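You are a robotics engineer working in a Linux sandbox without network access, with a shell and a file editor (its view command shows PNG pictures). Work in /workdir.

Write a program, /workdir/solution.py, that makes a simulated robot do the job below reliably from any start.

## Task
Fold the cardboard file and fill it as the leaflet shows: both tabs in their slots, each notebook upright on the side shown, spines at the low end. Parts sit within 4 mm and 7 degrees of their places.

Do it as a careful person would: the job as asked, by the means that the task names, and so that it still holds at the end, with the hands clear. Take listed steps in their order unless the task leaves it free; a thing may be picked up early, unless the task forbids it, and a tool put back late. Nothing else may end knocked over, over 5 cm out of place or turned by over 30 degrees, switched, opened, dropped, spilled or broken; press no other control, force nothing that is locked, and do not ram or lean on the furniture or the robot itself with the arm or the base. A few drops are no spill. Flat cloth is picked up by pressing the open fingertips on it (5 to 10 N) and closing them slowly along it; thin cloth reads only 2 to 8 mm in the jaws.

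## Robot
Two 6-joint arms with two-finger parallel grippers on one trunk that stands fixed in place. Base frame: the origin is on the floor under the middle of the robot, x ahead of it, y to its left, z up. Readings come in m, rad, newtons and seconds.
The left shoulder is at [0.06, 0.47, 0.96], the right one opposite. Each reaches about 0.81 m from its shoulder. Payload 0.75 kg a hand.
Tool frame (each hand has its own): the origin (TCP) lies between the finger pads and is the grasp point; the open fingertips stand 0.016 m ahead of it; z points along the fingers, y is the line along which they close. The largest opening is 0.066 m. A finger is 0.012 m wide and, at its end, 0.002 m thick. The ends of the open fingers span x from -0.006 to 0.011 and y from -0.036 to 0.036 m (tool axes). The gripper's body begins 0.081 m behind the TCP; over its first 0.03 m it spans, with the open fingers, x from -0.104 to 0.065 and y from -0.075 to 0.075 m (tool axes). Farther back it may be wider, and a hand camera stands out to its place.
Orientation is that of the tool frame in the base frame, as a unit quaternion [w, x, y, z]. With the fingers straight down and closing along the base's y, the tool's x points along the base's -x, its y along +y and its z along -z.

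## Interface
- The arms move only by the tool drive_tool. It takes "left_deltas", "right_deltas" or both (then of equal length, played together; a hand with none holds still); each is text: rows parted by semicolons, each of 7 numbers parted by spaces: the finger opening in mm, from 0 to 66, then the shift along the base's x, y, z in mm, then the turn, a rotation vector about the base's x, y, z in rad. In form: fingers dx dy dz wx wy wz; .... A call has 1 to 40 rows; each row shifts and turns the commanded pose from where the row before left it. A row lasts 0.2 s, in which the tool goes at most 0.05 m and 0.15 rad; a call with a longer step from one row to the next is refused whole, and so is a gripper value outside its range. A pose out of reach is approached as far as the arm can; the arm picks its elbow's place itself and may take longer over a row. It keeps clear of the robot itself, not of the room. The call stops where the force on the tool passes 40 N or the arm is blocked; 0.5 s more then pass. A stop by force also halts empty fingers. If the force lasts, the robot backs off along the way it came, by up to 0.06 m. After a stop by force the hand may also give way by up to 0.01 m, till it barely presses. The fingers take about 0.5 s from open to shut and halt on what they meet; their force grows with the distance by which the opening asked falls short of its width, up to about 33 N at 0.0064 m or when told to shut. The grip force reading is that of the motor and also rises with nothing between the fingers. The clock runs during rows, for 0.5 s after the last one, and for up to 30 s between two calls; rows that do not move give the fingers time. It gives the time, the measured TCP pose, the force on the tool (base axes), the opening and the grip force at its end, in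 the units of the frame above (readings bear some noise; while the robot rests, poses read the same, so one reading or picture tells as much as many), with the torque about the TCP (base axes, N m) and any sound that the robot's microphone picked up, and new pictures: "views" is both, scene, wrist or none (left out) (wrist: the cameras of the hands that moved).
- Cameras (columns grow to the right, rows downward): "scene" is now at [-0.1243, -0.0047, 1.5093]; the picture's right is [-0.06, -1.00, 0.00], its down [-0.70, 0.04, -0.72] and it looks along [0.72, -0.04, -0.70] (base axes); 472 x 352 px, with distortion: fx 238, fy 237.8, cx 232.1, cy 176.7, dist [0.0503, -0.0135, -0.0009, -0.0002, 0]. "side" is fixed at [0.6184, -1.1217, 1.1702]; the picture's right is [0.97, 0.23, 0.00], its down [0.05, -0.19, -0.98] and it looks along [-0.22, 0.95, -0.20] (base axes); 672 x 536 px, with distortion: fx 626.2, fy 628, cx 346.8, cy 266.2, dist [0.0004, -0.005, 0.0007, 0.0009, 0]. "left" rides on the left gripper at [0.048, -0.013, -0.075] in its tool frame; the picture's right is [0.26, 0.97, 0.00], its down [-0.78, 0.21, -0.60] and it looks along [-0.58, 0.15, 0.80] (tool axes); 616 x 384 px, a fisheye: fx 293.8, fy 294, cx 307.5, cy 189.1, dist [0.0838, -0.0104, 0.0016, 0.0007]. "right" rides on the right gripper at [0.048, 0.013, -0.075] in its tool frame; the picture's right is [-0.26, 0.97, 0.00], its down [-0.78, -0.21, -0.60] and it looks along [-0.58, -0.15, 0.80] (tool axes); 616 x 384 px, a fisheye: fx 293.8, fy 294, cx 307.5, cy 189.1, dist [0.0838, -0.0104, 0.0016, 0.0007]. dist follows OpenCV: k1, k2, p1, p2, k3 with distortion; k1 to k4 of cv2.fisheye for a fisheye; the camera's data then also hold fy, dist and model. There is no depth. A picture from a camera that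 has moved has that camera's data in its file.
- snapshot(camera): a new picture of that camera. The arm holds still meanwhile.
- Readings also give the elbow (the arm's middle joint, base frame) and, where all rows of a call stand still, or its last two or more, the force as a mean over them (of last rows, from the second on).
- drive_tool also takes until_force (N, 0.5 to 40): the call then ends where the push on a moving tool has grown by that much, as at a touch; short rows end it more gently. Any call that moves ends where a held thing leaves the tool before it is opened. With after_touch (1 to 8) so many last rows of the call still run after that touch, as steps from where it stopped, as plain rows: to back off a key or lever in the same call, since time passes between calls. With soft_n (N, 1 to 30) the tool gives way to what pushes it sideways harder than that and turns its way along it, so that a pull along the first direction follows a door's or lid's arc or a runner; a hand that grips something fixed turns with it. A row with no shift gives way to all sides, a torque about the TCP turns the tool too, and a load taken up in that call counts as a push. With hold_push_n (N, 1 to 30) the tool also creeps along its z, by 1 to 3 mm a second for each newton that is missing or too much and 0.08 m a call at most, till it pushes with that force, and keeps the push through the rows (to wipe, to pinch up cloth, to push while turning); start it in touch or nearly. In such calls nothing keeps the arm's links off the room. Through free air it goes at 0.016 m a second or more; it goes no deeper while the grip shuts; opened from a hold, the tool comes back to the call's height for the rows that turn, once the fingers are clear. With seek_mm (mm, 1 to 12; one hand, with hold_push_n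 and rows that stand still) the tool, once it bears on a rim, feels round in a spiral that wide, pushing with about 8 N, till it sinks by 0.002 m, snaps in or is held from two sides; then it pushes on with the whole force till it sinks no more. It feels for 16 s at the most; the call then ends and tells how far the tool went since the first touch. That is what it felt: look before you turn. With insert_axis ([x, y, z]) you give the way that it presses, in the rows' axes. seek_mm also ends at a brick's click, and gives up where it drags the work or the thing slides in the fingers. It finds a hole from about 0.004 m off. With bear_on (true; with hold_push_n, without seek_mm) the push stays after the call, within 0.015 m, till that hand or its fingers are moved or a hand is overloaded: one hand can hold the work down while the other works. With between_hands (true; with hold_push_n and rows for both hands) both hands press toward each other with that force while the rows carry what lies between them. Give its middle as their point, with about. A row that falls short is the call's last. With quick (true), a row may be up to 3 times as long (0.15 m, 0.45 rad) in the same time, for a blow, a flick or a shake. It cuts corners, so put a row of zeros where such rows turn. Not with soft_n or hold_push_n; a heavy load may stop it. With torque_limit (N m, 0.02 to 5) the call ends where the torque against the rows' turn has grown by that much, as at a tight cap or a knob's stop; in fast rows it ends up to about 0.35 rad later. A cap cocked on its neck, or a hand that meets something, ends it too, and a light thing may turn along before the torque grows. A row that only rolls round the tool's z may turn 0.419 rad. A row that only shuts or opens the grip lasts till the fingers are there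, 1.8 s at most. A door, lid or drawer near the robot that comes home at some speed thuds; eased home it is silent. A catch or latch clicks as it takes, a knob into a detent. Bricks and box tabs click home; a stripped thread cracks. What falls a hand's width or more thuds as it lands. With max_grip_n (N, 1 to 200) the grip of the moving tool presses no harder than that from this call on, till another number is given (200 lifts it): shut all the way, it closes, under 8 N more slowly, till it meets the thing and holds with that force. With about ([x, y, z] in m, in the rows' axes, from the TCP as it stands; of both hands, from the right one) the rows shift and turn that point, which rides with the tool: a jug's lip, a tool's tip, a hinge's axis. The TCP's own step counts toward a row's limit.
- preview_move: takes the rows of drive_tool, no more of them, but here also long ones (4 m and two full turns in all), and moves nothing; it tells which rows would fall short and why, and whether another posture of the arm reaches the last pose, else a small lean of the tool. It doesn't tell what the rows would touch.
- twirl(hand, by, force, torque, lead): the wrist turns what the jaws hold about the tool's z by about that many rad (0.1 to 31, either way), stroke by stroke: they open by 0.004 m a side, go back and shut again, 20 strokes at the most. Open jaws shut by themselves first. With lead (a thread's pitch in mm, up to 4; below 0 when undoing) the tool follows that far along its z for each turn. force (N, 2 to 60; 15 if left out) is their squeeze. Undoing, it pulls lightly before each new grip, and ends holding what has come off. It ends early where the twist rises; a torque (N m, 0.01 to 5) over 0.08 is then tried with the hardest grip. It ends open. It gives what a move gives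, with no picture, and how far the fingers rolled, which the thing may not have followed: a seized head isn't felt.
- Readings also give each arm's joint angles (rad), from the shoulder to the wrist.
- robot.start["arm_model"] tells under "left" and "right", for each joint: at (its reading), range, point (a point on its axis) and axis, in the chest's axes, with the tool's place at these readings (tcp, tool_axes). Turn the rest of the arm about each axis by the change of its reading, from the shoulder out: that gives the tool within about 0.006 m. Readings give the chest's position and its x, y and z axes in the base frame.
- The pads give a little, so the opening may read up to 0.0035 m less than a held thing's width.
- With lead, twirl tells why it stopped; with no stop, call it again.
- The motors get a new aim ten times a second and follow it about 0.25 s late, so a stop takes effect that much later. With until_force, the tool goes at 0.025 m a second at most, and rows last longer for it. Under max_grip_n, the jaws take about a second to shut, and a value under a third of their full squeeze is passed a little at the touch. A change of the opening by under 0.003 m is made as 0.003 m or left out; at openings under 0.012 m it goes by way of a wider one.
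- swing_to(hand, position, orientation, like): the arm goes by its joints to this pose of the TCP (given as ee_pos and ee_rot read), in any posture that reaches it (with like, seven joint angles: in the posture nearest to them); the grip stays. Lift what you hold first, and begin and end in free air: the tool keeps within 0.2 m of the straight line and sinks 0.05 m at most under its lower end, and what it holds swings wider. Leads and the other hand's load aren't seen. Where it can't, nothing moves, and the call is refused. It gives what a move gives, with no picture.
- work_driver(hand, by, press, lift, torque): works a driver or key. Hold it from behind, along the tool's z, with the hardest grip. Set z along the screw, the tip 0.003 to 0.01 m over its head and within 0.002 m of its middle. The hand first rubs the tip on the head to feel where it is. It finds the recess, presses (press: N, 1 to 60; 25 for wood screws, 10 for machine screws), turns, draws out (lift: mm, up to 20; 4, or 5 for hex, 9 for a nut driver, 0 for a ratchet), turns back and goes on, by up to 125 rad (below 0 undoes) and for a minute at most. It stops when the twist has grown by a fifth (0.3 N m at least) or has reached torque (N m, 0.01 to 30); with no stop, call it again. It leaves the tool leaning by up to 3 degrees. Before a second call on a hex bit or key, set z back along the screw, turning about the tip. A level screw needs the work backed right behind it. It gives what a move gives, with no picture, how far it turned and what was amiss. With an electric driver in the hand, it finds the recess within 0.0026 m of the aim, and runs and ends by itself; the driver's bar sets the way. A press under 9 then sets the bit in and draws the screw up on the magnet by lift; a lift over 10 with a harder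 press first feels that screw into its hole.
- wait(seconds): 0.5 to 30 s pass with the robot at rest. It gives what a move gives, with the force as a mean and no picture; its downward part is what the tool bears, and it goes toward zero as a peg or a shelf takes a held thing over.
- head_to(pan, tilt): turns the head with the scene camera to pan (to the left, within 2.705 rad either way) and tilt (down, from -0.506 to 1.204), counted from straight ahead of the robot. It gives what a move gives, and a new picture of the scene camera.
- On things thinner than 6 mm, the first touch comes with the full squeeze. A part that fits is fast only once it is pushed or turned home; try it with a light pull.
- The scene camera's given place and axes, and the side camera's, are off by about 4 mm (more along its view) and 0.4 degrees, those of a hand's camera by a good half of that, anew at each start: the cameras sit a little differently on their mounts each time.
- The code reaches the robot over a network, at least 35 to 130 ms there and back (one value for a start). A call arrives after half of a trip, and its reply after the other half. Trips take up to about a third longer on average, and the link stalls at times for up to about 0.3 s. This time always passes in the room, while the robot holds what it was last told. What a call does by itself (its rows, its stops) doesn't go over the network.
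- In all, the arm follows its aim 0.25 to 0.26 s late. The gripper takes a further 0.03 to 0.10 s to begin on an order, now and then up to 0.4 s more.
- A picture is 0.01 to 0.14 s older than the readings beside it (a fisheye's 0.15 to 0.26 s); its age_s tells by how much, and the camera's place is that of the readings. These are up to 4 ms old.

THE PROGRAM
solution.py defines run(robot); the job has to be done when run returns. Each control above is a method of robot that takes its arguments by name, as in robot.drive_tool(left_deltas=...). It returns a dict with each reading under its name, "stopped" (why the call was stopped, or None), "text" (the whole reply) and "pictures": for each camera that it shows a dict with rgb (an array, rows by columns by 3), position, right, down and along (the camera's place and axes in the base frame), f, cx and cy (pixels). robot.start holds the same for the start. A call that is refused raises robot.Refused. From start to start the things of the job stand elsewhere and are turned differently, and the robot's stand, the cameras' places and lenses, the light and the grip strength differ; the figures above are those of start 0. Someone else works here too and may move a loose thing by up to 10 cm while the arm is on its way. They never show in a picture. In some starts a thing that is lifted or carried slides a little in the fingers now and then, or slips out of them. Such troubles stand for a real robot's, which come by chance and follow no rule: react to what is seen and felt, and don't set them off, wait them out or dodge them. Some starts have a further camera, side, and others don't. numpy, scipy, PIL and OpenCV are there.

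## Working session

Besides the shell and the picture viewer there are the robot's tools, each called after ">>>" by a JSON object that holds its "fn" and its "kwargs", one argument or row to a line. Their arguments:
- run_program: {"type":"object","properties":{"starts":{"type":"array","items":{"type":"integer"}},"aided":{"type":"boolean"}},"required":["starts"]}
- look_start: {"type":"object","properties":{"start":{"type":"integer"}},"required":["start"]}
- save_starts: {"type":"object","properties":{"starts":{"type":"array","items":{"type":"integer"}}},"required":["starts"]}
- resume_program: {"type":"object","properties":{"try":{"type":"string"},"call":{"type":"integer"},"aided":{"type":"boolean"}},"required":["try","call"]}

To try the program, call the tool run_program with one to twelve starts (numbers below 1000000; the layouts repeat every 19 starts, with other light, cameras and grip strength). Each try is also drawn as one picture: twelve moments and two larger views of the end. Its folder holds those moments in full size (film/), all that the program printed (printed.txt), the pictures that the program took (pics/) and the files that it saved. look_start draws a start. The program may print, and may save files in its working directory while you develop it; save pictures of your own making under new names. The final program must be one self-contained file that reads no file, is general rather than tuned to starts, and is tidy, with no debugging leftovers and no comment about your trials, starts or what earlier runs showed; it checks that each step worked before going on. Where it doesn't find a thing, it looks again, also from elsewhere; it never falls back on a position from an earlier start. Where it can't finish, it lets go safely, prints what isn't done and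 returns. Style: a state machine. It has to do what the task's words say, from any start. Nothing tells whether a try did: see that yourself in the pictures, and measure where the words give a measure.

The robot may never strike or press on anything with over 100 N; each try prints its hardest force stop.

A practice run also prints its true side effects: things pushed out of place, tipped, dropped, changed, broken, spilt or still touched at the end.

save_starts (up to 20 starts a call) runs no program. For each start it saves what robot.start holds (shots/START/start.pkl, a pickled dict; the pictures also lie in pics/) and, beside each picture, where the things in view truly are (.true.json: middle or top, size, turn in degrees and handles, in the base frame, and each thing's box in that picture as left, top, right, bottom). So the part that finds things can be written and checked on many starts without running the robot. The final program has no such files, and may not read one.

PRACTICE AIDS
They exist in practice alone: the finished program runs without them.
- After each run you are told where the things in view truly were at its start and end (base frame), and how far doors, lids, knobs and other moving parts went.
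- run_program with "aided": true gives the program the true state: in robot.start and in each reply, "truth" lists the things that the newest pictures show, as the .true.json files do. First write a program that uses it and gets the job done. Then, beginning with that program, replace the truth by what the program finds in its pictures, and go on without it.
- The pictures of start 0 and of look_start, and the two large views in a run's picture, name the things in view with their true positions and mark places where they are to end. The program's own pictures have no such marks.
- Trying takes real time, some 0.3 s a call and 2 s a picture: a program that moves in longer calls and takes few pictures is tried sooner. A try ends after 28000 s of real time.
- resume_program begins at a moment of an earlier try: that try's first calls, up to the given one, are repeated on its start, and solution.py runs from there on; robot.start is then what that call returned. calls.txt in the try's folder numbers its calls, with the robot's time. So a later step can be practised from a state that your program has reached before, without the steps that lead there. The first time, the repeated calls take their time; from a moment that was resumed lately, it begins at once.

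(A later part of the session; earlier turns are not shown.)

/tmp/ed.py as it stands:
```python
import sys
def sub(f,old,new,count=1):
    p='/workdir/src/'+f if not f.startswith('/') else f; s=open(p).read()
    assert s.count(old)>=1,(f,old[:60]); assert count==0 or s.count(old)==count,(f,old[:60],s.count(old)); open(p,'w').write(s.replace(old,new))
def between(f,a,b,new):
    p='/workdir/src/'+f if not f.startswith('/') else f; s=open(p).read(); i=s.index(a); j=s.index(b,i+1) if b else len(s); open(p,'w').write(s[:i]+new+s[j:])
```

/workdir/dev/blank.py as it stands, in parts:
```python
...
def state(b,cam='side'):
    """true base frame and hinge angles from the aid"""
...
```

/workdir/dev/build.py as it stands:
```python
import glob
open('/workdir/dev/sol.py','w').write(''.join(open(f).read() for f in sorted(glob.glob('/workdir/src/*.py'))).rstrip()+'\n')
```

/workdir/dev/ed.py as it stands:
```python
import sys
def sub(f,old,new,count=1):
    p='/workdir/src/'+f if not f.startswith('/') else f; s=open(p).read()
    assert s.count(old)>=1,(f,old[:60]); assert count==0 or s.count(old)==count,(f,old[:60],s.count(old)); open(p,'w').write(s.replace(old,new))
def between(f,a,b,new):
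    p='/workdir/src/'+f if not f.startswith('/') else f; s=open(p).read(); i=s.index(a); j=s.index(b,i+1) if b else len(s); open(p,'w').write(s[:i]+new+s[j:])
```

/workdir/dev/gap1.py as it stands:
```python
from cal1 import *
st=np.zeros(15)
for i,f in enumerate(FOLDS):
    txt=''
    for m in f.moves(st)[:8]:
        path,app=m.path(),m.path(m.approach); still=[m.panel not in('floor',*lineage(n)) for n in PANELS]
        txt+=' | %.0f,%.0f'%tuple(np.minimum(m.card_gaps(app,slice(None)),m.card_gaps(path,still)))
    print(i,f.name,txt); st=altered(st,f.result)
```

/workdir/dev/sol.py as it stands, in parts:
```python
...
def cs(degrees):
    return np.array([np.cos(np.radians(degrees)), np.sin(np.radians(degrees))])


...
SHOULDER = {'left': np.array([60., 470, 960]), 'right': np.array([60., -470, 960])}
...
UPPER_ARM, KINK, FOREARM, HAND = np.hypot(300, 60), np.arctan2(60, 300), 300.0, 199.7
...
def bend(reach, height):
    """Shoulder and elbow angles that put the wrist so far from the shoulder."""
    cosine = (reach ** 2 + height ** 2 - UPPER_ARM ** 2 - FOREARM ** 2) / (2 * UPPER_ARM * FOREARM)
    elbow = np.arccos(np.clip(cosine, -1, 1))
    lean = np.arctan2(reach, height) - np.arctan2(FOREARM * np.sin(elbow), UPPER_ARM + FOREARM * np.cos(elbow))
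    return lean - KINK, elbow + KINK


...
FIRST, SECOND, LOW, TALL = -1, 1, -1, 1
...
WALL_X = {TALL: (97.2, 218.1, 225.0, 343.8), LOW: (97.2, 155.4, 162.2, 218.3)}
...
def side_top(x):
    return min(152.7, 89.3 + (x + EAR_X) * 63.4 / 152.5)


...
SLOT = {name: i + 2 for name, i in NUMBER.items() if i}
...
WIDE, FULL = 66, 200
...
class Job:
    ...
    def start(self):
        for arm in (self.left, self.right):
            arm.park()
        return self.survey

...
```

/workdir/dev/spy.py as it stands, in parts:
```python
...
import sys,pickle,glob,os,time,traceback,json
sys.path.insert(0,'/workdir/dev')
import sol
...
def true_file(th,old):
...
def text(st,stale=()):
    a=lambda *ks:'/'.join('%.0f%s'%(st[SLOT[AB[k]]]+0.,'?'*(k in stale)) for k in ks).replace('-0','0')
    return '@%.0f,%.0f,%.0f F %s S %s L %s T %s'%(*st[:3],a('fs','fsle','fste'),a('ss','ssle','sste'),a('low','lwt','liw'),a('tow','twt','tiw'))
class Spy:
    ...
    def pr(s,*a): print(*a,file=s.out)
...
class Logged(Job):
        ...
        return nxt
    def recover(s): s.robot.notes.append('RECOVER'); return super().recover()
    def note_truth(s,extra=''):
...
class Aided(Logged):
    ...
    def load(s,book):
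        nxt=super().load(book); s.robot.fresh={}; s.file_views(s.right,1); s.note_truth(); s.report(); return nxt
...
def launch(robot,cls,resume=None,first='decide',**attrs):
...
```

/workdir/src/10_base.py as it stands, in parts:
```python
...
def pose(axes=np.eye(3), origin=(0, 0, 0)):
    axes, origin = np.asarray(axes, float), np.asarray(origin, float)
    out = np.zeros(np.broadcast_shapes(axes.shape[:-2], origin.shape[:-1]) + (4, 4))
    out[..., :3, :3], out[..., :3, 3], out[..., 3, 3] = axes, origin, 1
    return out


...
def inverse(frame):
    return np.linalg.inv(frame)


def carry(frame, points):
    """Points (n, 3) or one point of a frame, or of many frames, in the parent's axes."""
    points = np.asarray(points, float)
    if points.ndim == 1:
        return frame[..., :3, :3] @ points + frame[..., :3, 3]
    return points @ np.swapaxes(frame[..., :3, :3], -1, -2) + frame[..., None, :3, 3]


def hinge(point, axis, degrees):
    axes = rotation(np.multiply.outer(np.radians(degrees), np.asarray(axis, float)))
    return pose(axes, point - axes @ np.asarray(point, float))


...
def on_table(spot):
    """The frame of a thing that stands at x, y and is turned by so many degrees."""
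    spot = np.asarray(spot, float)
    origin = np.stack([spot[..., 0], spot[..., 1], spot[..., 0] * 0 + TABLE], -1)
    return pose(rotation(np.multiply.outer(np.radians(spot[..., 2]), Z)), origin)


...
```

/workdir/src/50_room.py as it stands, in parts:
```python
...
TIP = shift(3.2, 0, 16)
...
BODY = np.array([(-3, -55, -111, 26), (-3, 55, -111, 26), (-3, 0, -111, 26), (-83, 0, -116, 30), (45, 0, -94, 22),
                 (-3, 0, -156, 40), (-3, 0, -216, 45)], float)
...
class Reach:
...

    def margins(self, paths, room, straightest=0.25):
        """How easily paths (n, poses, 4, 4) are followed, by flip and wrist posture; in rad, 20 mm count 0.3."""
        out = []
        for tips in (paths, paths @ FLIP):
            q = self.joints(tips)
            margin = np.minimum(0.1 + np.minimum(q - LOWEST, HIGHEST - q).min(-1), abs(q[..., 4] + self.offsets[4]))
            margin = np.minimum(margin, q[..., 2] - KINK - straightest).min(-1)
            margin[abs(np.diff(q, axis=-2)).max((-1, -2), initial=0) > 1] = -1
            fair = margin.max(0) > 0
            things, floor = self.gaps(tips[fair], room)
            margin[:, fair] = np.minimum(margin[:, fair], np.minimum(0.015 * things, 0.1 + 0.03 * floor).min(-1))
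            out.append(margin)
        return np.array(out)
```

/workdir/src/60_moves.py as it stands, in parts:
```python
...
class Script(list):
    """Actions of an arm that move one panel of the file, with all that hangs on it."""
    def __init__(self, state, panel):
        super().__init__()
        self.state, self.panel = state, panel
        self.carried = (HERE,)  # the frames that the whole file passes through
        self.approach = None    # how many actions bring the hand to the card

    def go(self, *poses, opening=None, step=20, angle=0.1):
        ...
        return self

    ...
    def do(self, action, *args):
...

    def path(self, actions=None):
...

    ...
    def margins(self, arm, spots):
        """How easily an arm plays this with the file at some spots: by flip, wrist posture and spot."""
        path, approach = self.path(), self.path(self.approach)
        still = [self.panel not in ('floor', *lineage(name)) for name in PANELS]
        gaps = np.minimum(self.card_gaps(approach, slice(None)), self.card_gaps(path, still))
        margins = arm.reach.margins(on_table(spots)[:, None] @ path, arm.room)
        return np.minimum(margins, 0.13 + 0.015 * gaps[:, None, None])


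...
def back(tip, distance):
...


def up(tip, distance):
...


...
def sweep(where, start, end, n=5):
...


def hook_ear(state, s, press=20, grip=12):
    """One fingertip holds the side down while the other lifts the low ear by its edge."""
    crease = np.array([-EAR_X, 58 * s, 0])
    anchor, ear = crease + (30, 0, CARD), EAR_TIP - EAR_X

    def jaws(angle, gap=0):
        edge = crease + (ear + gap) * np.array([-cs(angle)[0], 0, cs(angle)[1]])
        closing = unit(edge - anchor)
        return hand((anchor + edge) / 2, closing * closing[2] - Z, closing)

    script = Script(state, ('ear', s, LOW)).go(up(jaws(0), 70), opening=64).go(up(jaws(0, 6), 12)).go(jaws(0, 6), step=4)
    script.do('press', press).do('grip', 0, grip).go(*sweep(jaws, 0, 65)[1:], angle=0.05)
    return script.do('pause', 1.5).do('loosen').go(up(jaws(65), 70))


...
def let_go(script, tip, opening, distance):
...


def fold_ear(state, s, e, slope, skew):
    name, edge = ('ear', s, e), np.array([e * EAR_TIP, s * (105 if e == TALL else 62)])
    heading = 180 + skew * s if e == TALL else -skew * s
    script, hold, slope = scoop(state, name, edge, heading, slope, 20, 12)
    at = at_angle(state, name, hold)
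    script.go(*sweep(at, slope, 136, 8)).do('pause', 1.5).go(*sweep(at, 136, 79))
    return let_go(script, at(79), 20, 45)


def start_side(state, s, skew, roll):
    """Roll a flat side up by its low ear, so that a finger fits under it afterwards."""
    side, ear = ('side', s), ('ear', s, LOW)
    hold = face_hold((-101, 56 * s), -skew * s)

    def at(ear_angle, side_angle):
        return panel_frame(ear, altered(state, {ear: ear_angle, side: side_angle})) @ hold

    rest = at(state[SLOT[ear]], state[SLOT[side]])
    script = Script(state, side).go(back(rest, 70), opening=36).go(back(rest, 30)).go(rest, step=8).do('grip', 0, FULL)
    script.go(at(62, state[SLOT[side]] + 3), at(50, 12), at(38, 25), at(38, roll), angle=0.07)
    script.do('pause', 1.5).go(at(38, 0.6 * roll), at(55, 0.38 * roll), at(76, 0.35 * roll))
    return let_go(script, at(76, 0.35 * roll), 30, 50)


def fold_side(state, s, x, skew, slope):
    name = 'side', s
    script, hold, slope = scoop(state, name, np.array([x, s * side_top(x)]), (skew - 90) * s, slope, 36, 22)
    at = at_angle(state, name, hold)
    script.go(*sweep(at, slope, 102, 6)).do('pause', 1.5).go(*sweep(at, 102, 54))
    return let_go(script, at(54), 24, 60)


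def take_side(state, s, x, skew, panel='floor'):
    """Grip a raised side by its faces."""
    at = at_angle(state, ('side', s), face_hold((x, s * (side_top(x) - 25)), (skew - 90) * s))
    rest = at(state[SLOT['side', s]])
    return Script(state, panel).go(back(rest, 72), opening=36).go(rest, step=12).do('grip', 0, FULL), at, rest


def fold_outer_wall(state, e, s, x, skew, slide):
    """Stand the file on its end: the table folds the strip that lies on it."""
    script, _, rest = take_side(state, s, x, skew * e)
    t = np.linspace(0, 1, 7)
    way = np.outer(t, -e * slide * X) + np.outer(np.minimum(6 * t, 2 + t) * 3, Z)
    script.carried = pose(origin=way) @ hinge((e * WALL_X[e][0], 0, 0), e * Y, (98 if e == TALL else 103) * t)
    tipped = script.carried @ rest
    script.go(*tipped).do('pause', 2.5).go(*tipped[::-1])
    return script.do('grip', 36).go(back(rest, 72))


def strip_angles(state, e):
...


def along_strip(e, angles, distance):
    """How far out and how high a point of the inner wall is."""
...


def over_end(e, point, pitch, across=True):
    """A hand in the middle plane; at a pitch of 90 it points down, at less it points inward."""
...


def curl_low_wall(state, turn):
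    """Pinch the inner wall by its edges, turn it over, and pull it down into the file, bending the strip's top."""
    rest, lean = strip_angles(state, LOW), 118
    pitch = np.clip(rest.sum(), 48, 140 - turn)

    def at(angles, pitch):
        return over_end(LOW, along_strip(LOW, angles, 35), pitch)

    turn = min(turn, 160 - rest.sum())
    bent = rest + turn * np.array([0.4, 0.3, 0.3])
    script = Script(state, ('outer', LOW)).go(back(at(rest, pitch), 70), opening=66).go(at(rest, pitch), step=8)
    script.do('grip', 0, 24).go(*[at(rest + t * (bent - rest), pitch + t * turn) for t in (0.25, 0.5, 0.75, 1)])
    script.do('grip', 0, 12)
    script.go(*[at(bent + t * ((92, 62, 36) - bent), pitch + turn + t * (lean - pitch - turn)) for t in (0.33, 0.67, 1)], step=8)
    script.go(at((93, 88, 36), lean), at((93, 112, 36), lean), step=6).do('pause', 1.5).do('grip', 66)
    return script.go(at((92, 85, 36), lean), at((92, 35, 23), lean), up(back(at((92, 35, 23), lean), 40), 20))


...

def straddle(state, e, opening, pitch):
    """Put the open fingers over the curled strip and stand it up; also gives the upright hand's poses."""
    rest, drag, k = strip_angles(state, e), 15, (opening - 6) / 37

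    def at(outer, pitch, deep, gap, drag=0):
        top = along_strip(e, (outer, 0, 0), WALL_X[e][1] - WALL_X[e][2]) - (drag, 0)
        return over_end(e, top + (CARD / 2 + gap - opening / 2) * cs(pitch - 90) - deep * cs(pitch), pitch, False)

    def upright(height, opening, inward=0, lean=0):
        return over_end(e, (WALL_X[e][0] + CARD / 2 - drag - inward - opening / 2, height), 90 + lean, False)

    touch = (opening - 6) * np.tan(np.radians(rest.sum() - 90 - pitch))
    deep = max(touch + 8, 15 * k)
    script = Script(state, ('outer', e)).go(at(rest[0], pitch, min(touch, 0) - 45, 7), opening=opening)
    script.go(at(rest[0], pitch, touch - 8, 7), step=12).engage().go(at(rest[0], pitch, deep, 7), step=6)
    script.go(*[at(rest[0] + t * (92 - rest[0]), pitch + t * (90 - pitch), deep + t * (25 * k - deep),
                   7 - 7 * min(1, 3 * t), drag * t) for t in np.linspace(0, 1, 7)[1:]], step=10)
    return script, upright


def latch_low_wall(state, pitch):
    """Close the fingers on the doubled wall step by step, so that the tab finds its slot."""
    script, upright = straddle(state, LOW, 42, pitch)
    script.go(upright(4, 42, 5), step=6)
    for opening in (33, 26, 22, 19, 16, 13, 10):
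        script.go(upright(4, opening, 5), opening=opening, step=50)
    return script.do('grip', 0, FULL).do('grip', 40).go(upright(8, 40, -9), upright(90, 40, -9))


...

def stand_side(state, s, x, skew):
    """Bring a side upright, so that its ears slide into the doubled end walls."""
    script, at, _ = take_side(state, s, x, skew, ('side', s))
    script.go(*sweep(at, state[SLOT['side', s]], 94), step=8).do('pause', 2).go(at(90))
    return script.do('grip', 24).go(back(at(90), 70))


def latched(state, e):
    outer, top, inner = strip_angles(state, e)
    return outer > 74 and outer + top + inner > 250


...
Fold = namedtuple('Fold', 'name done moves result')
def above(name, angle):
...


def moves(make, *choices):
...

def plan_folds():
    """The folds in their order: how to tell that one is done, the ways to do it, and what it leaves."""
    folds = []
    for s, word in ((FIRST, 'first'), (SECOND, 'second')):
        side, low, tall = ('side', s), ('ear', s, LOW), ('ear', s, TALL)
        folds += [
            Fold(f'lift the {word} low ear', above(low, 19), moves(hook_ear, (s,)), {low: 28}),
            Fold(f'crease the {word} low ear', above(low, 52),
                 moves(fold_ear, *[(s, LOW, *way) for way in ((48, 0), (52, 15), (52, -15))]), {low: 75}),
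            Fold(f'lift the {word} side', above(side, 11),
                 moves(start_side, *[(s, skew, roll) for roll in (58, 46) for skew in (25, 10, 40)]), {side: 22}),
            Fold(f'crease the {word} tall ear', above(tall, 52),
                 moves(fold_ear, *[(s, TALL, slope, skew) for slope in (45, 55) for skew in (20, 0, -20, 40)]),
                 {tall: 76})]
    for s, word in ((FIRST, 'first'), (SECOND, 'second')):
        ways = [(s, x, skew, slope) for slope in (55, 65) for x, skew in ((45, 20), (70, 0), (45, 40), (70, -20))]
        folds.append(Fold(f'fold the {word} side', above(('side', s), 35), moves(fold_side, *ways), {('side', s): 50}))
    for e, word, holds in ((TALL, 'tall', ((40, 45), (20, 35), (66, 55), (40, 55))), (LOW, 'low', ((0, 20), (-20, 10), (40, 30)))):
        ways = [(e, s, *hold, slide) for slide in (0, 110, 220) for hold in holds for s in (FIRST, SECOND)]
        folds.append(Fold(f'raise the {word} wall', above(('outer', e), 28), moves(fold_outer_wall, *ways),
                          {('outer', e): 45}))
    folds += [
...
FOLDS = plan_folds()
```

```bash
cd /workdir; python3 - <<'E'
import re
for r in ('053','054'):
    out=[]
    for l in open(f'/workdir/runs/{r}_start5/out.txt'):
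        m=re.match(r"\s*(.*?) (\{.*\}) \[(.*?)\]",l)
        if m:
            d=eval(m[2]); out.append('%s T%d,%d,%d L%d,%d,%d @%s'%(m[1],*[d.get(k,0) for k in('tow','twt','tiw','low','lwt','liw')],''.join(m[3].split())))
        elif l.startswith('TEXT'): out.append('SLIP')
    print(r,'; '.join(out[11:] if r=='053' else out))
E
```

```text
053 pinched T40,0,0 L48,1,2 @436.313.740.; bent T40,0,0 L90,14,13 @435.309.740.; curl 180 T40,0,0 L90,86,9 @436.308.740.; curl 220 T40,0,0 L88,131,8 @434.309.740.; curl 240 T40,0,0 L84,151,3 @434.309.740.; done T40,0,0 L51,84,1 @434.309.740.; down T40,0,0 L44,137,5 @434.309.740.; dragged T38,0,0 L72,125,4 @426.283.740.; deep T38,0,0 L70,141,6 @425.284.740.; closing T39,0,0 L74,136,15 @429.293.742.; shut T39,0,0 L82,9,153 @429.293.742.; done T38,0,0 L56,59,100 @433.303.782.; done T32,-1,0 L55,56,78 @484.530.747.; done T100,144,-119 L49,55,77 @549.480.740.; down T49,84,-63 L48,54,77 @601.456.740.; dragged T49,84,-63 L48,54,77 @601.456.740.; deep T49,84,-63 L48,54,77 @601.456.740.; closing T47,83,-63 L48,54,77 @603.495.740.; shut T47,83,-63 L48,54,77 @601.505.740.; done T46,82,-63 L48,54,77 @591.517.740.
054 begin T5,0,0 L0,0,0 @459.271.740.; done T7,0,0 L0,0,0 @453.359.740.; pinched T6,0,0 L0,0,0 @453.360.740.; bent T34,11,11 L0,0,0 @454.361.740.; bent T46,14,14 L2,0,0 @454.366.743.; bent T61,14,14 L2,0,0 @455.371.743.; in T65,12,12 L2,0,0 @472.422.743.; level T36,14,14 L1,0,0 @506.534.740.; curled T14,15,33 L0,0,0 @508.535.740.; done T19,0,13 L0,0,0 @507.534.740.; down T12,0,13 L0,0,0 @507.534.740.; dragged T18,0,13 L0,0,0 @507.535.740.; deep T18,0,13 L0,0,0 @507.535.740.; closing T18,0,13 L0,0,0 @507.535.740.; closing T18,0,13 L0,0,0 @507.535.740.; closing T18,0,13 L0,0,0 @507.535.740.; shut T18,0,13 L0,0,0 @507.535.740.; done T18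,0,13 L0,0,0 @507.535.740.; done T20,1,13 L0,0,0 @462.433.740.; pinched T20,1,13 L0,0,-1 @462.433.740.; bent T21,1,13 L12,15,16 @459.423.747.; bent T21,1,13 L12,16,18 @453.411.753.; bent T22,1,13 L8,13,15 @449.387.761.; in T22,1,13 L8,12,13 @444.346.762.; level T22,1,13 L2,4,5 @432.288.754.; curled T22,1,13 L2,7,8 @435.303.740.; done T22,1,13 L0,3,5 @435.304.740.; down T22,1,13 L0,0,0 @436.303.740.; dragged T22,1,13 L0,1,2 @433.289.740.; deep T22,1,13 L0,1,2 @433.289.740.; closing T22,1,13 L0,1,2 @433.289.740.; closing T22,1,13 L0,1,2 @433.289.740.; closing T22,1,13 L0,1,2 @433.289.740.; shut T22,1,13 L0,1,2 @433.289.740.; done T22,1,13 L0,1,2 @433.289.740.
```

```bash
cd /workdir; cat > /tmp/e4.py <<'E'
import sys; sys.path.insert(0,'/workdir/dev')
from ed import *
sub('50_room.py','''    def margins(self, paths''','''    def link_gaps(self, tips, points):
        """How near some points (..., k, 3) come to the middle lines of the arm's links."""
        wrist = carry(tips @ inverse(TIP), (0, 0, -HAND)) - SHOULDER[self.side]
        reach = np.hypot(wrist[..., :1], wrist[..., 1:2])
        lean = bend(reach, wrist[..., 2:])[0] + KINK
        elbow = UPPER_ARM * np.concatenate([np.sin(lean) * wrist[..., :2] / reach, np.cos(lean)], -1)
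        links = [a + t * (b - a) for a, b in ((0, elbow), (elbow, wrist)) for t in np.linspace(0, 1, 7)]
        return np.min([np.linalg.norm(points - SHOULDER[self.side] - at[..., None, :], axis=-1).min(-1) for at in links], 0)

    def margins(self, paths''')
f='60_moves.py'
sub(f,"        self.approach = None ","        self.aloft = None       # points of the file that ride high with the hand, from the fingertips\n        self.approach = None ")
sub(f,'''        margins = arm.reach.margins(on_table(spots)[:, None] @ path, arm.room)
        return np.minimum(margins, 0.13 + 0.015 * gaps[:, None, None])
''','''        tips = on_table(spots)[:, None] @ path
        margins = np.minimum(arm.reach.margins(tips, arm.room), 0.13 + 0.015 * gaps[:, None, None])
        if self.aloft is not None:
            fair = margins.max((0, 1)) > 0
            gaps = arm.reach.link_gaps(tips[fair], carry(tips[fair], self.aloft)).min(1, initial=np.inf)
            margins[..., fair] = np.minimum(margins[..., fair], 0.008 * (gaps - 65))
        return margins
''')
sub(f,'''    tipped = script.carried @ rest
''','''    strip = [along_strip(-e, strip_angles(state, -e), d) for d in np.linspace(-40, WALL_X[-e][3] - WALL_X[-e][2], 4)]
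    script.aloft = carry(inverse(rest), [(-e * x, 0, z) for x, z in strip])
    tipped = script.carried @ rest
''')
between(f,'def curl_low_wall','def straddle','''def curl_wall(state, e, pitch, lean):
    """Pinch the inner wall by its edges and stand the strip up; then pull it down into the file, bending its top."""
    rest, bent = strip_angles(state, e), np.array([91, 14, 13])
    bent[1:] += rest[1:].astype(int)
    pitch += max(rest.sum(), 42)
    turn = min(bent.sum() - rest.sum(), 135 - pitch)

    def at(angles, pitch):
        return over_end(e, along_strip(e, angles, 50 if e == TALL else 39) - 7 * cs(pitch), pitch)

    def curled(total):
        t = min(1, (total - bent.sum()) / 50)
        return at((92, total - 92 - bent[2], bent[2]), pitch + turn + t * (lean - pitch - turn))

    script = Script(state, ('outer', e)).go(back(at(rest, pitch), 95 if e == TALL else 60), opening=66)
    script.go(at(rest, pitch), step=10).do('grip', 0, 22)
    script.go(*[at(rest + t * (bent - rest), pitch + t * turn) for t in (0.25, 0.5, 0.75, 1)])
    script.do('grip', 0, 13).go(*sweep(curled, bent.sum() + 15, 242, 8), step=8).do('pause', 1.5).do('grip', 66)
    return script.go(*sweep(curled, 215, 160, 3), up(back(curled(160), 50 if e == TALL else 30), 30))


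''')
between(f,'def latch_low_wall','def stand_side','''def latch_wall(state, e, pitch):
    """Close the fingers on the doubled wall step by step, so that the tab finds its slot."""
    wide, height = (60, 42) if e == TALL else (42, 4)
    script, upright = straddle(state, e, wide, pitch)
    script.go(upright(height, wide, 5), step=6)
    for opening in (50, 41, 33, 26, 22, 19, 16, 13, 10):
        if opening < wide - 5:
            script.go(upright(height, opening, 5), opening=opening, step=50)
    return script.do('grip', 0, FULL).do('grip', 40).go(upright(height + 4, 40, -9), upright(2 * height + 80, 40, -9))


''')
between(f,"    folds += [\n        Fold('curl the low","    for s, word in ((FIRST, 'first'), (SECOND, 'second')):\n        ways = [(s, x, skew) for x",'''    for e, word in ((LOW, 'low'), (TALL, 'tall')):
        outer, top, inner = ('outer', e), ('top', e), ('inner', e)
        folds += [
            Fold(f'curl the {word} wall', partial(curled_over, e=e),
                 moves(curl_wall, (e, 3, 118), (e, 10, 118), (e, 3, 105)), {outer: 49, top: 82}),
            Fold(f'latch the {word} wall', partial(latched, e=e), moves(latch_wall, (e, 55), (e, 65)),
                 {outer: 85, top: 86, inner: 94})]
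''')
sub(f,"def latched(state, e):","def curled_over(state, e):\n    return strip_angles(state, e)[1:].sum() > 66\n\n\ndef latched(state, e):")
f='/workdir/dev/spy.py'
sub(f,"    def recover(s):","""    watch=()
    def perform(s,arm,script):
        if any(w in s.doing for w in s.watch):
            def show():
                r=s.robot; r.fresh={}
                for c in ('side' if 'side' in r.start['pictures'] else 'scene',arm.side): r.snapshot(camera=c)
                t,tilt,stale=true_file(r.fresh,s.true); e=TALL if 'tall' in s.doing else LOW; D=inverse(on_table(s.state[:3]))
                r.pr('      %s dx %.0f tilt %.0f tip %s w %.0f %s'%(text(t,stale).split(' L ')[1],(D@on_table(t[:3]))[0,3],tilt,(D@arm.tip)[:3,3].round().astype(int),arm.width,' '.join(r.notes))); r.notes.clear()
            arm.show=show; old=list(script); script.clear(); n=script.approach
            for i,a in enumerate(old):
                if a[0]=='move' and len(a[1])>5: h=len(a[1])//2; script.extend([('move',a[1][:h],a[2]),('show',(),{})]); a=('move',a[1][h:],a[2])
                script.append(a)
                if i>=n and (a[0]=='move' or a[1][:2]==(0,FULL)) and i<len(old)-1 and not(a[0]=='move' and a[2]['opening'] in(50,41,26,19,13)): script.append(('show',(),{}))
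        super().perform(arm,script); vars(arm).pop('show',0)
    def recover(s):""")
E
python3 /tmp/e4.py; python3 dev/build.py; python3 dev/gap1.py | sed -n '13,16p'; cat > /tmp/t.py <<'E'
import sys; sys.path.insert(0,'/workdir/dev')
from pl2 import *
from spy import *
for s,n,k,w in((12,259,10,17),(17,258,10,17),(9,296,10,17),(5,276,10,18),(12,276,11,15),(17,274,11,9),(9,314,11,15),(5,313,11,2)):
    d,arms,_,_=pickle.load(open(f'/workdir/runs/070_start{s}/mark{n}.pkl','rb')); st=d['state']; sc=FOLDS[k].moves(st)[w]; R=arms['left']['reach']; tips=on_table(st[:3])@sc.path()
    print(s,k,R.link_gaps(tips,carry(tips,sc.aloft)).min().round(),(np.linalg.norm(sc.aloft[:,None]-BODY[:,:3],axis=-1)-BODY[:,3]).min().round())
E
python3 /tmp/t.py
cat > solution.py <<'E'
import sys; sys.path.insert(0,'/workdir/dev')
from spy import *
def run(robot): launch(robot,Aided,resume=('070_start17',291),watch=('curl','latch'),MOST_TRIES=2)
E
```

```text
12 curl the low wall  | 25,28 | 25,28 | 36,38
13 latch the low wall  | 29,29 | 29,29
14 curl the tall wall  | 9,10 | 11,12 | 9,10
15 latch the tall wall  | 32,32 | 32,32
12 10 68.0 106.0
17 10 45.0 106.0
9 10 201.0 106.0
5 10 282.0 141.0
12 11 139.0 166.0
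17 11 45.0 167.0
9 11 213.0 166.0
5 11 235.0 148.0
```

>>> {"fn": "resume_program", "kwargs": {
  "try": "runs/070_start17",
  "call": 291,
  "aided": true
}}

```text
start 17: the program ran to its end; ended at 817 s after 220 calls; force stops 0; side effects: none; picture: runs/071_start17/film.png
truly, at the start (base frame, m): cardboard file middle [0.476, 0.315, 0.741], turned -85.0 degrees; orange notebook middle [0.462, -0.075, 0.842], turned -27.0 degrees; green notebook middle [0.429, -0.139, 0.855], turned -27.0 degrees; cardboard file first side tall ear middle [0.395, 0.2, 0.741], turned to 0.0 degrees (shut 90.0, open 0.0); cardboard file first side middle [0.395, 0.297, 0.741], turned to -0.0 degrees (shut 90.0, open 0.0); blue plug middle [0.532, -0.529, 0.746], turned 0.0 degrees; cardboard file tall outer wall middle [0.489, 0.158, 0.741], turned to 0.0 degrees (shut 90.0, open 0.0); cardboard file first side low ear middle [0.408, 0.417, 0.741], turned to 0.0 degrees (shut 90.0, open 0.0); cardboard file tall wall top middle [0.495, 0.094, 0.741], turned to -0.0 degrees (shut 90.0, open 0.0); green plug middle [0.63, -0.527, 0.746], turned 0.0 degrees; cardboard file second side middle [0.558, 0.311, 0.741], turned to -0.0 degrees (shut 90.0, open 0.0); cardboard file low outer wall middle [0.465, 0.441, 0.741], turned to 0.0 degrees (shut 90.0, open 0.0); cardboard file second side tall ear middle [0.574, 0.216, 0.741], turned to 0.0 degrees (shut 90.0, open 0.0); cardboard file low wall top middle [0.462, 0.474, 0.741], turned to -0.0 degrees (shut 90.0, open 0.0); cardboard file second side low ear middle [0.525, 0.427, 0.741], turned to 0.0 degrees (shut 90.0, open 0.0); cardboard file tall inner wall middle [0.5, 0.032, 0.741], turned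 to -0.0 degrees (shut 90.0, open 0.0)
truly, at the end (base frame, m): cardboard file middle [0.424, 0.498, 0.741], turned -125.0 degrees; orange notebook middle [0.462, -0.075, 0.842], turned -27.0 degrees; green notebook middle [0.429, -0.139, 0.855], turned -27.0 degrees; cardboard file tall wall top middle [0.37, 0.421, 0.863], turned to 82.9 degrees (shut 90.0, open 0.0); cardboard file tall inner wall middle [0.372, 0.424, 0.804], turned to 96.7 degrees (shut 90.0, open 0.0); cardboard file second side middle [0.443, 0.47, 0.792], turned to 89.7 degrees (shut 90.0, open 0.0); cardboard file tall outer wall middle [0.368, 0.418, 0.802], turned to 89.8 degrees (shut 90.0, open 0.0); cardboard file second side tall ear middle [0.385, 0.41, 0.8], turned to 89.1 degrees (shut 90.0, open 0.0); cardboard file first side tall ear middle [0.346, 0.438, 0.801], turned to 89.0 degrees (shut 90.0, open 0.0); cardboard file first side middle [0.383, 0.512, 0.791], turned to 78.4 degrees (shut 90.0, open 0.0); cardboard file low wall top middle [0.478, 0.575, 0.8], turned to 84.6 degrees (shut 90.0, open 0.0); cardboard file low inner wall middle [0.475, 0.572, 0.772], turned to 94.7 degrees (shut 90.0, open 0.0); cardboard file low outer wall middle [0.48, 0.578, 0.771], turned to 89.5 degrees (shut 90.0, open 0.0); cardboard file second side low ear middle [0.493, 0.565, 0.769], turned to 89.0 degrees (shut 90.0, open 0.0); cardboard file first side low ear middle [0.458, 0.589, 0.771], turned to 88.9 degrees (shut 90.0, open 0.0); blue plug middle [0.532, -0.529, 0.746], turned 0.0 degrees
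truly, parts that move: cardboard file first side tall ear turns from 90 (shut) to 0 (open) degrees: 0 at the start, 0 to 132.1 on the way, 89 at the end; cardboard file first side turns from 90 (shut) to 0 (open) degrees: -0 at the start, -0 to 95.4 on the way, 78.4 at the end; cardboard file tall outer wall turns from 90 (shut) to 0 (open) degrees: 0 at the start, -1.3 to 91.7 on the way, 89.8 at the end; cardboard file first side low ear turns from 90 (shut) to 0 (open) degrees: 0 at the start, 0 to 136.1 on the way, 88.9 at the end; cardboard file tall wall top turns from 90 (shut) to 0 (open) degrees: -0 at the start, -1.6 to 157.6 on the way, 82.9 at the end; cardboard file second side turns from 90 (shut) to 0 (open) degrees: -0 at the start, -0 to 95.3 on the way, 89.7 at the end; cardboard file low outer wall turns from 90 (shut) to 0 (open) degrees: 0 at the start, -4.2 to 96.7 on the way, 89.5 at the end; cardboard file second side tall ear turns from 90 (shut) to 0 (open) degrees: 0 at the start, 0 to 132.4 on the way, 89.1 at the end
```

```bash
cd /workdir; dev/o | cut -c1-170
```

```text
071_start17
      90/16/15 T 38/-1/-1 dx 1 tilt 0 tip [-79   0  94] w 53 
      88/84/10 T 38/-1/-1 dx 2 tilt 0 tip [-53   1  56] w 53 
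      86/150/2 T 38/-1/-1 dx 2 tilt 0 tip [-72   0  18] w 53 
  25 curl low wall:0(0.55)        @398,416,-57 F 49/74/73 S 47/73/73 L 53/86/2 T 38/-1/-1  
      54/114/3 T 38/-1/-1 dx 1 tilt 0 tip [-114    0   43] w 42 
      70/116/3 T 38/-1/-1 dx 10 tilt 0 tip [-83   1  44] w 42 
      72/132/4 T 38/-1/-1 dx 35 tilt 0 tip [-60   1  36] w 42 
      72/150/7 T 38/-1/-1 dx 35 tilt 0 tip [-55   2   4] w 42 
      80/130/31 T 37/-1/-1 dx 25 tilt 0 tip [-63   0   3] w 32 
      80/93/79 T 37/-1/-1 dx 24 tilt 0 tip [-68  -1   4] w 22 slip
      83/80/96 T 37/-1/-1 dx 21 tilt 0 tip [-71  -2   3] w 15 
      88/78/103 T 37/-1/-1 dx 21 tilt 0 tip [-74  -1   3] w 9 slip slip
      90/76/104 T 37/-1/-1 dx 20 tilt 0 tip [-74  -1   3] w 8 
  68 latch low wall:0(0.51)       @409,391,-58 F 47/84/73 S 47/84/73 L 84/86/93 T 37/-1/-1  click
  82 slide l [ 400  460 -120]     @400,461,-120 F 47/85/73 S 47/85/73 L 85/84/95 T 37/-1/-1  
      85/84/95 T 84/17/15 dx -12 tilt 1 tip [ 76   0 171] w 54 
      85/84/95 T 80/89/8 dx -22 tilt 0 tip [ 40   0 121] w 54 
      85/84/95 T 74/151/6 dx -22 tilt 0 tip [71  1 69] w 54 
 108 curl tall wall:0(0.32)       @413,479,-121 F 47/85/73 S 47/85/73 L 85/84/95 T 46/88/1  
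      85/84/95 T 47/119/3 dx -1 tilt 0 tip [152   1  84] w 60 
      85/84/95 T 67/118/4 dx -11 tilt 0 tip [98  1 95] w 60 
      85/84/95 T 70/132/5 dx -57 tilt 0 tip [50  0 86] w 60 
      85/84/95 T 68/154/7 dx -58 tilt 0 tip [49  0 42] w 60 
      85/84/95 T 76/128/44 dx -45 tilt 0 tip [61  2 43] w 32 
      85/84/95 T 83/99/73 dx -30 tilt 0 tip [65  2 44] w 21 slip
      85/84/95 T 83/94/79 dx -28 tilt 0 tip [66  2 44] w 19 
      85/84/95 T 84/84/96 dx -23 tilt 0 tip [75 -1 41] w 11 slip click
      85/84/95 T 89/83/97 dx -20 tilt 0 tip [75 -2 40] w 8 
 154 latch tall wall:0(0.64)      @423,498,-121 F 47/85/83 S 47/85/83 L 85/84/95 T 83/83/97  
 171 stand first side:0(0.47)     @428,495,-121 F 84/89/89 S 47/88/89 L 89/84/95 T 90/83/97  
 187 stand first side:1(0.89)     @430,496,-121 F 90/89/89 S 47/89/89 L 90/85/95 T 90/83/97  
 203 stand second side:2(0.32)    @423,496,-125 F 89/89/89 S 79/89/89 L 90/85/95 T 90/83/97  
 219 stand second side:0(0.80)    @424,498,-125 F 78/89/89 S 90/89/89 L 90/85/95 T 90/83/97  
END (look)  sim 817 real 509
```

```bash
cd /workdir; cat > /tmp/e5.py <<'E'
import sys; sys.path.insert(0,'/workdir/dev')
from ed import *
f='60_moves.py'
sub(f,"# points of the file that ride high with the hand, from the fingertips","# poses of the hand, and where parts of the file then stand high")
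sub(f,'''        tips = on_table(spots)[:, None] @ path
        margins = np.minimum(arm.reach.margins(tips, arm.room), 0.13 + 0.015 * gaps[:, None, None])
        if self.aloft is not None:
            fair = margins.max((0, 1)) > 0
            gaps = arm.reach.link_gaps(tips[fair], carry(tips[fair], self.aloft)).min(1, initial=np.inf)
''','''        files = on_table(spots)[:, None]
        margins = np.minimum(arm.reach.margins(files @ path, arm.room), 0.13 + 0.015 * gaps[:, None, None])
        if self.aloft:
            fair = margins.max((0, 1)) > 0
            gaps = arm.reach.link_gaps(files[fair] @ self.aloft[0], carry(files[fair], self.aloft[1])).min(1)
''')
between(f,"    way = np.outer(t, -e * slide","    return script.do('grip', 36).go(back(rest, 72))",'''    lift, angle = (15, 96) if e == TALL else (9, 103)
    way = np.outer(t, -e * slide * X) + np.outer(np.minimum(2 * t, (2 + t) / 3), lift * Z)
    script.carried = pose(origin=way) @ hinge((e * WALL_X[e][0], 0, 0), e * Y, angle * t)
    tipped = script.carried @ rest
    strip = [along_strip(-e, strip_angles(state, -e), d) for d in np.linspace(-40, WALL_X[-e][3] - WALL_X[-e][2], 4)]
    script.aloft = tipped, carry(script.carried, [(-e * x, 0, z) for x, z in strip])
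    script.go(*tipped).do('pause', 1).go(*tipped[::-1])
''')
sub(f,'''    script.go(*sweep(at, slope, 136, 8)).do('pause', 1.5).go(*sweep(at, 136, 79))
    return let_go(script, at(79), 20, 45)''','''    most, rest = (112, 62) if e == TALL else (136, 79)
    script.go(*sweep(at, slope, most, 8)).do('pause', 0.5).go(*sweep(at, most, rest))
    return let_go(script, at(rest), 20, 45)''')
sub(f,"above(tall, 52)","above(tall, 45)"); sub(f,"{tall: 76}","{tall: 58}")
sub(f,"def take_side(state, s, x, skew, panel='floor'):","def take_side(state, s, x, skew, panel='floor', depth=25):")
sub(f,"side_top(x) - 25)","side_top(x) - depth)")
sub(f,".go(back(rest, 72), opening=36).go(rest, step=12).do('grip', 0, FULL), at, rest",".go(back(rest, depth + 47), opening=36).go(rest, step=12).do('grip', 0, FULL), at, rest")
between(f,"    script, at, _ = take_side(state, s, x, skew, (","def curled_over",'''    script, at, _ = take_side(state, s, x, skew, ('side', s), 42)
    script.do('press', 9).go(*sweep(at, state[SLOT['side', s]], 98), step=8).do('pause', 0.5).go(at(90))
    return script.do('press', 0).do('grip', 24).go(back(at(90), 85))


''')
sub(f,"rest, bent = strip_angles(state, e), np.array([91, 14, 13])","rest, bent = strip_angles(state, e), np.array([80 if e == TALL else 89, 16, 15])")
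sub(f,"return at((92, total - 92 - bent[2], bent[2]), pitch","outer = bent[0] + t * (10 if e == TALL else 4)\n        return at((outer, total - outer - bent[2], bent[2]), pitch")
sub(f,"sweep(curled, bent.sum() + 15, 242, 8), step=8).do('pause', 1.5)","sweep(curled, bent.sum() + 15, 238, 8), step=8).do('pause', 0.5)")
sub(f,"script.do('pause', 1.5).go(at(38, 0.6","script.do('pause', 0.5).go(at(38, 0.6")
sub(f,"102, 6)).do('pause', 1.5)","102, 6)).do('pause', 0.5)")
sub(f,"script.do('pause', 1.5).do('loosen')","script.do('pause', 1).do('loosen')")
E
python3 /tmp/e5.py; python3 dev/build.py; sed -i 's/tips=on_table(st\[:3\])@sc.path()/F=on_table(st[:3])/; s/print(s,k,.*/print(s,k,R.link_gaps(F@sc.aloft[0],carry(F,sc.aloft[1])).round(),carry(F,sc.aloft[1])[-1,-1].round())/' /tmp/t.py; python3 /tmp/t.py
```

```text
12 10 [260. 209. 158. 121.  91.  72.  69.] [ 322.  315. 1069.]
17 10 [260. 256. 230. 185. 141.  93.  52.] [ 351.  497. 1069.]
9 10 [260. 260. 260. 257. 230. 211. 202.] [ 333.  175. 1069.]
5 10 [282. 282. 282. 282. 282. 282. 282.] [ 555.  504. 1068.]
12 11 [303. 303. 303. 303. 272. 199. 139.] [ 298.  331. 1089.]
17 11 [304. 301. 290. 253. 177.  96.  45.] [ 273.  605. 1091.]
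9 11 [303. 303. 303. 303. 303. 252. 213.] [ 301.  180. 1088.]
5 11 [302. 302. 302. 302. 278. 249. 235.] [ 444.  736. 1092.]
```

```bash
cd /workdir; sed -i 's/0.008 \* (gaps - 65)/0.008 * (gaps - 70)/' src/60_moves.py; python3 dev/build.py; cat > solution.py <<'E'
import sys; sys.path.insert(0,'/workdir/dev')
from spy import *
def run(robot): launch(robot,Aided,MOST_TRIES=3,MOST_TROUBLES=4)
E
cat > dev/o <<'E'
#!/bin/bash
# dev/o [run] [first pattern]: the log from the first line that matches on
n=$(ls -d /workdir/runs/* | tail -1 | xargs basename | cut -d_ -f1); [ -n "$1" ] && [ "$1" != . ] && n=$1
for d in /workdir/runs/${n}_*; do basename $d; awk -v p="${2:-.}" '$0~p{f=1} f||/STOP|TILT|SHORT|RECOVER|MOVED|REFUSED|!!/' $d/out.txt | sed -E 's/ +/ /g; s/first/1/; s/second/2/; s/ wall//' | cut -c1-170; grep -h "Trouble\|Not done" $d/printed.txt | sort | uniq -c | cut -c1-150; done
E
```

```text
(no output)
```

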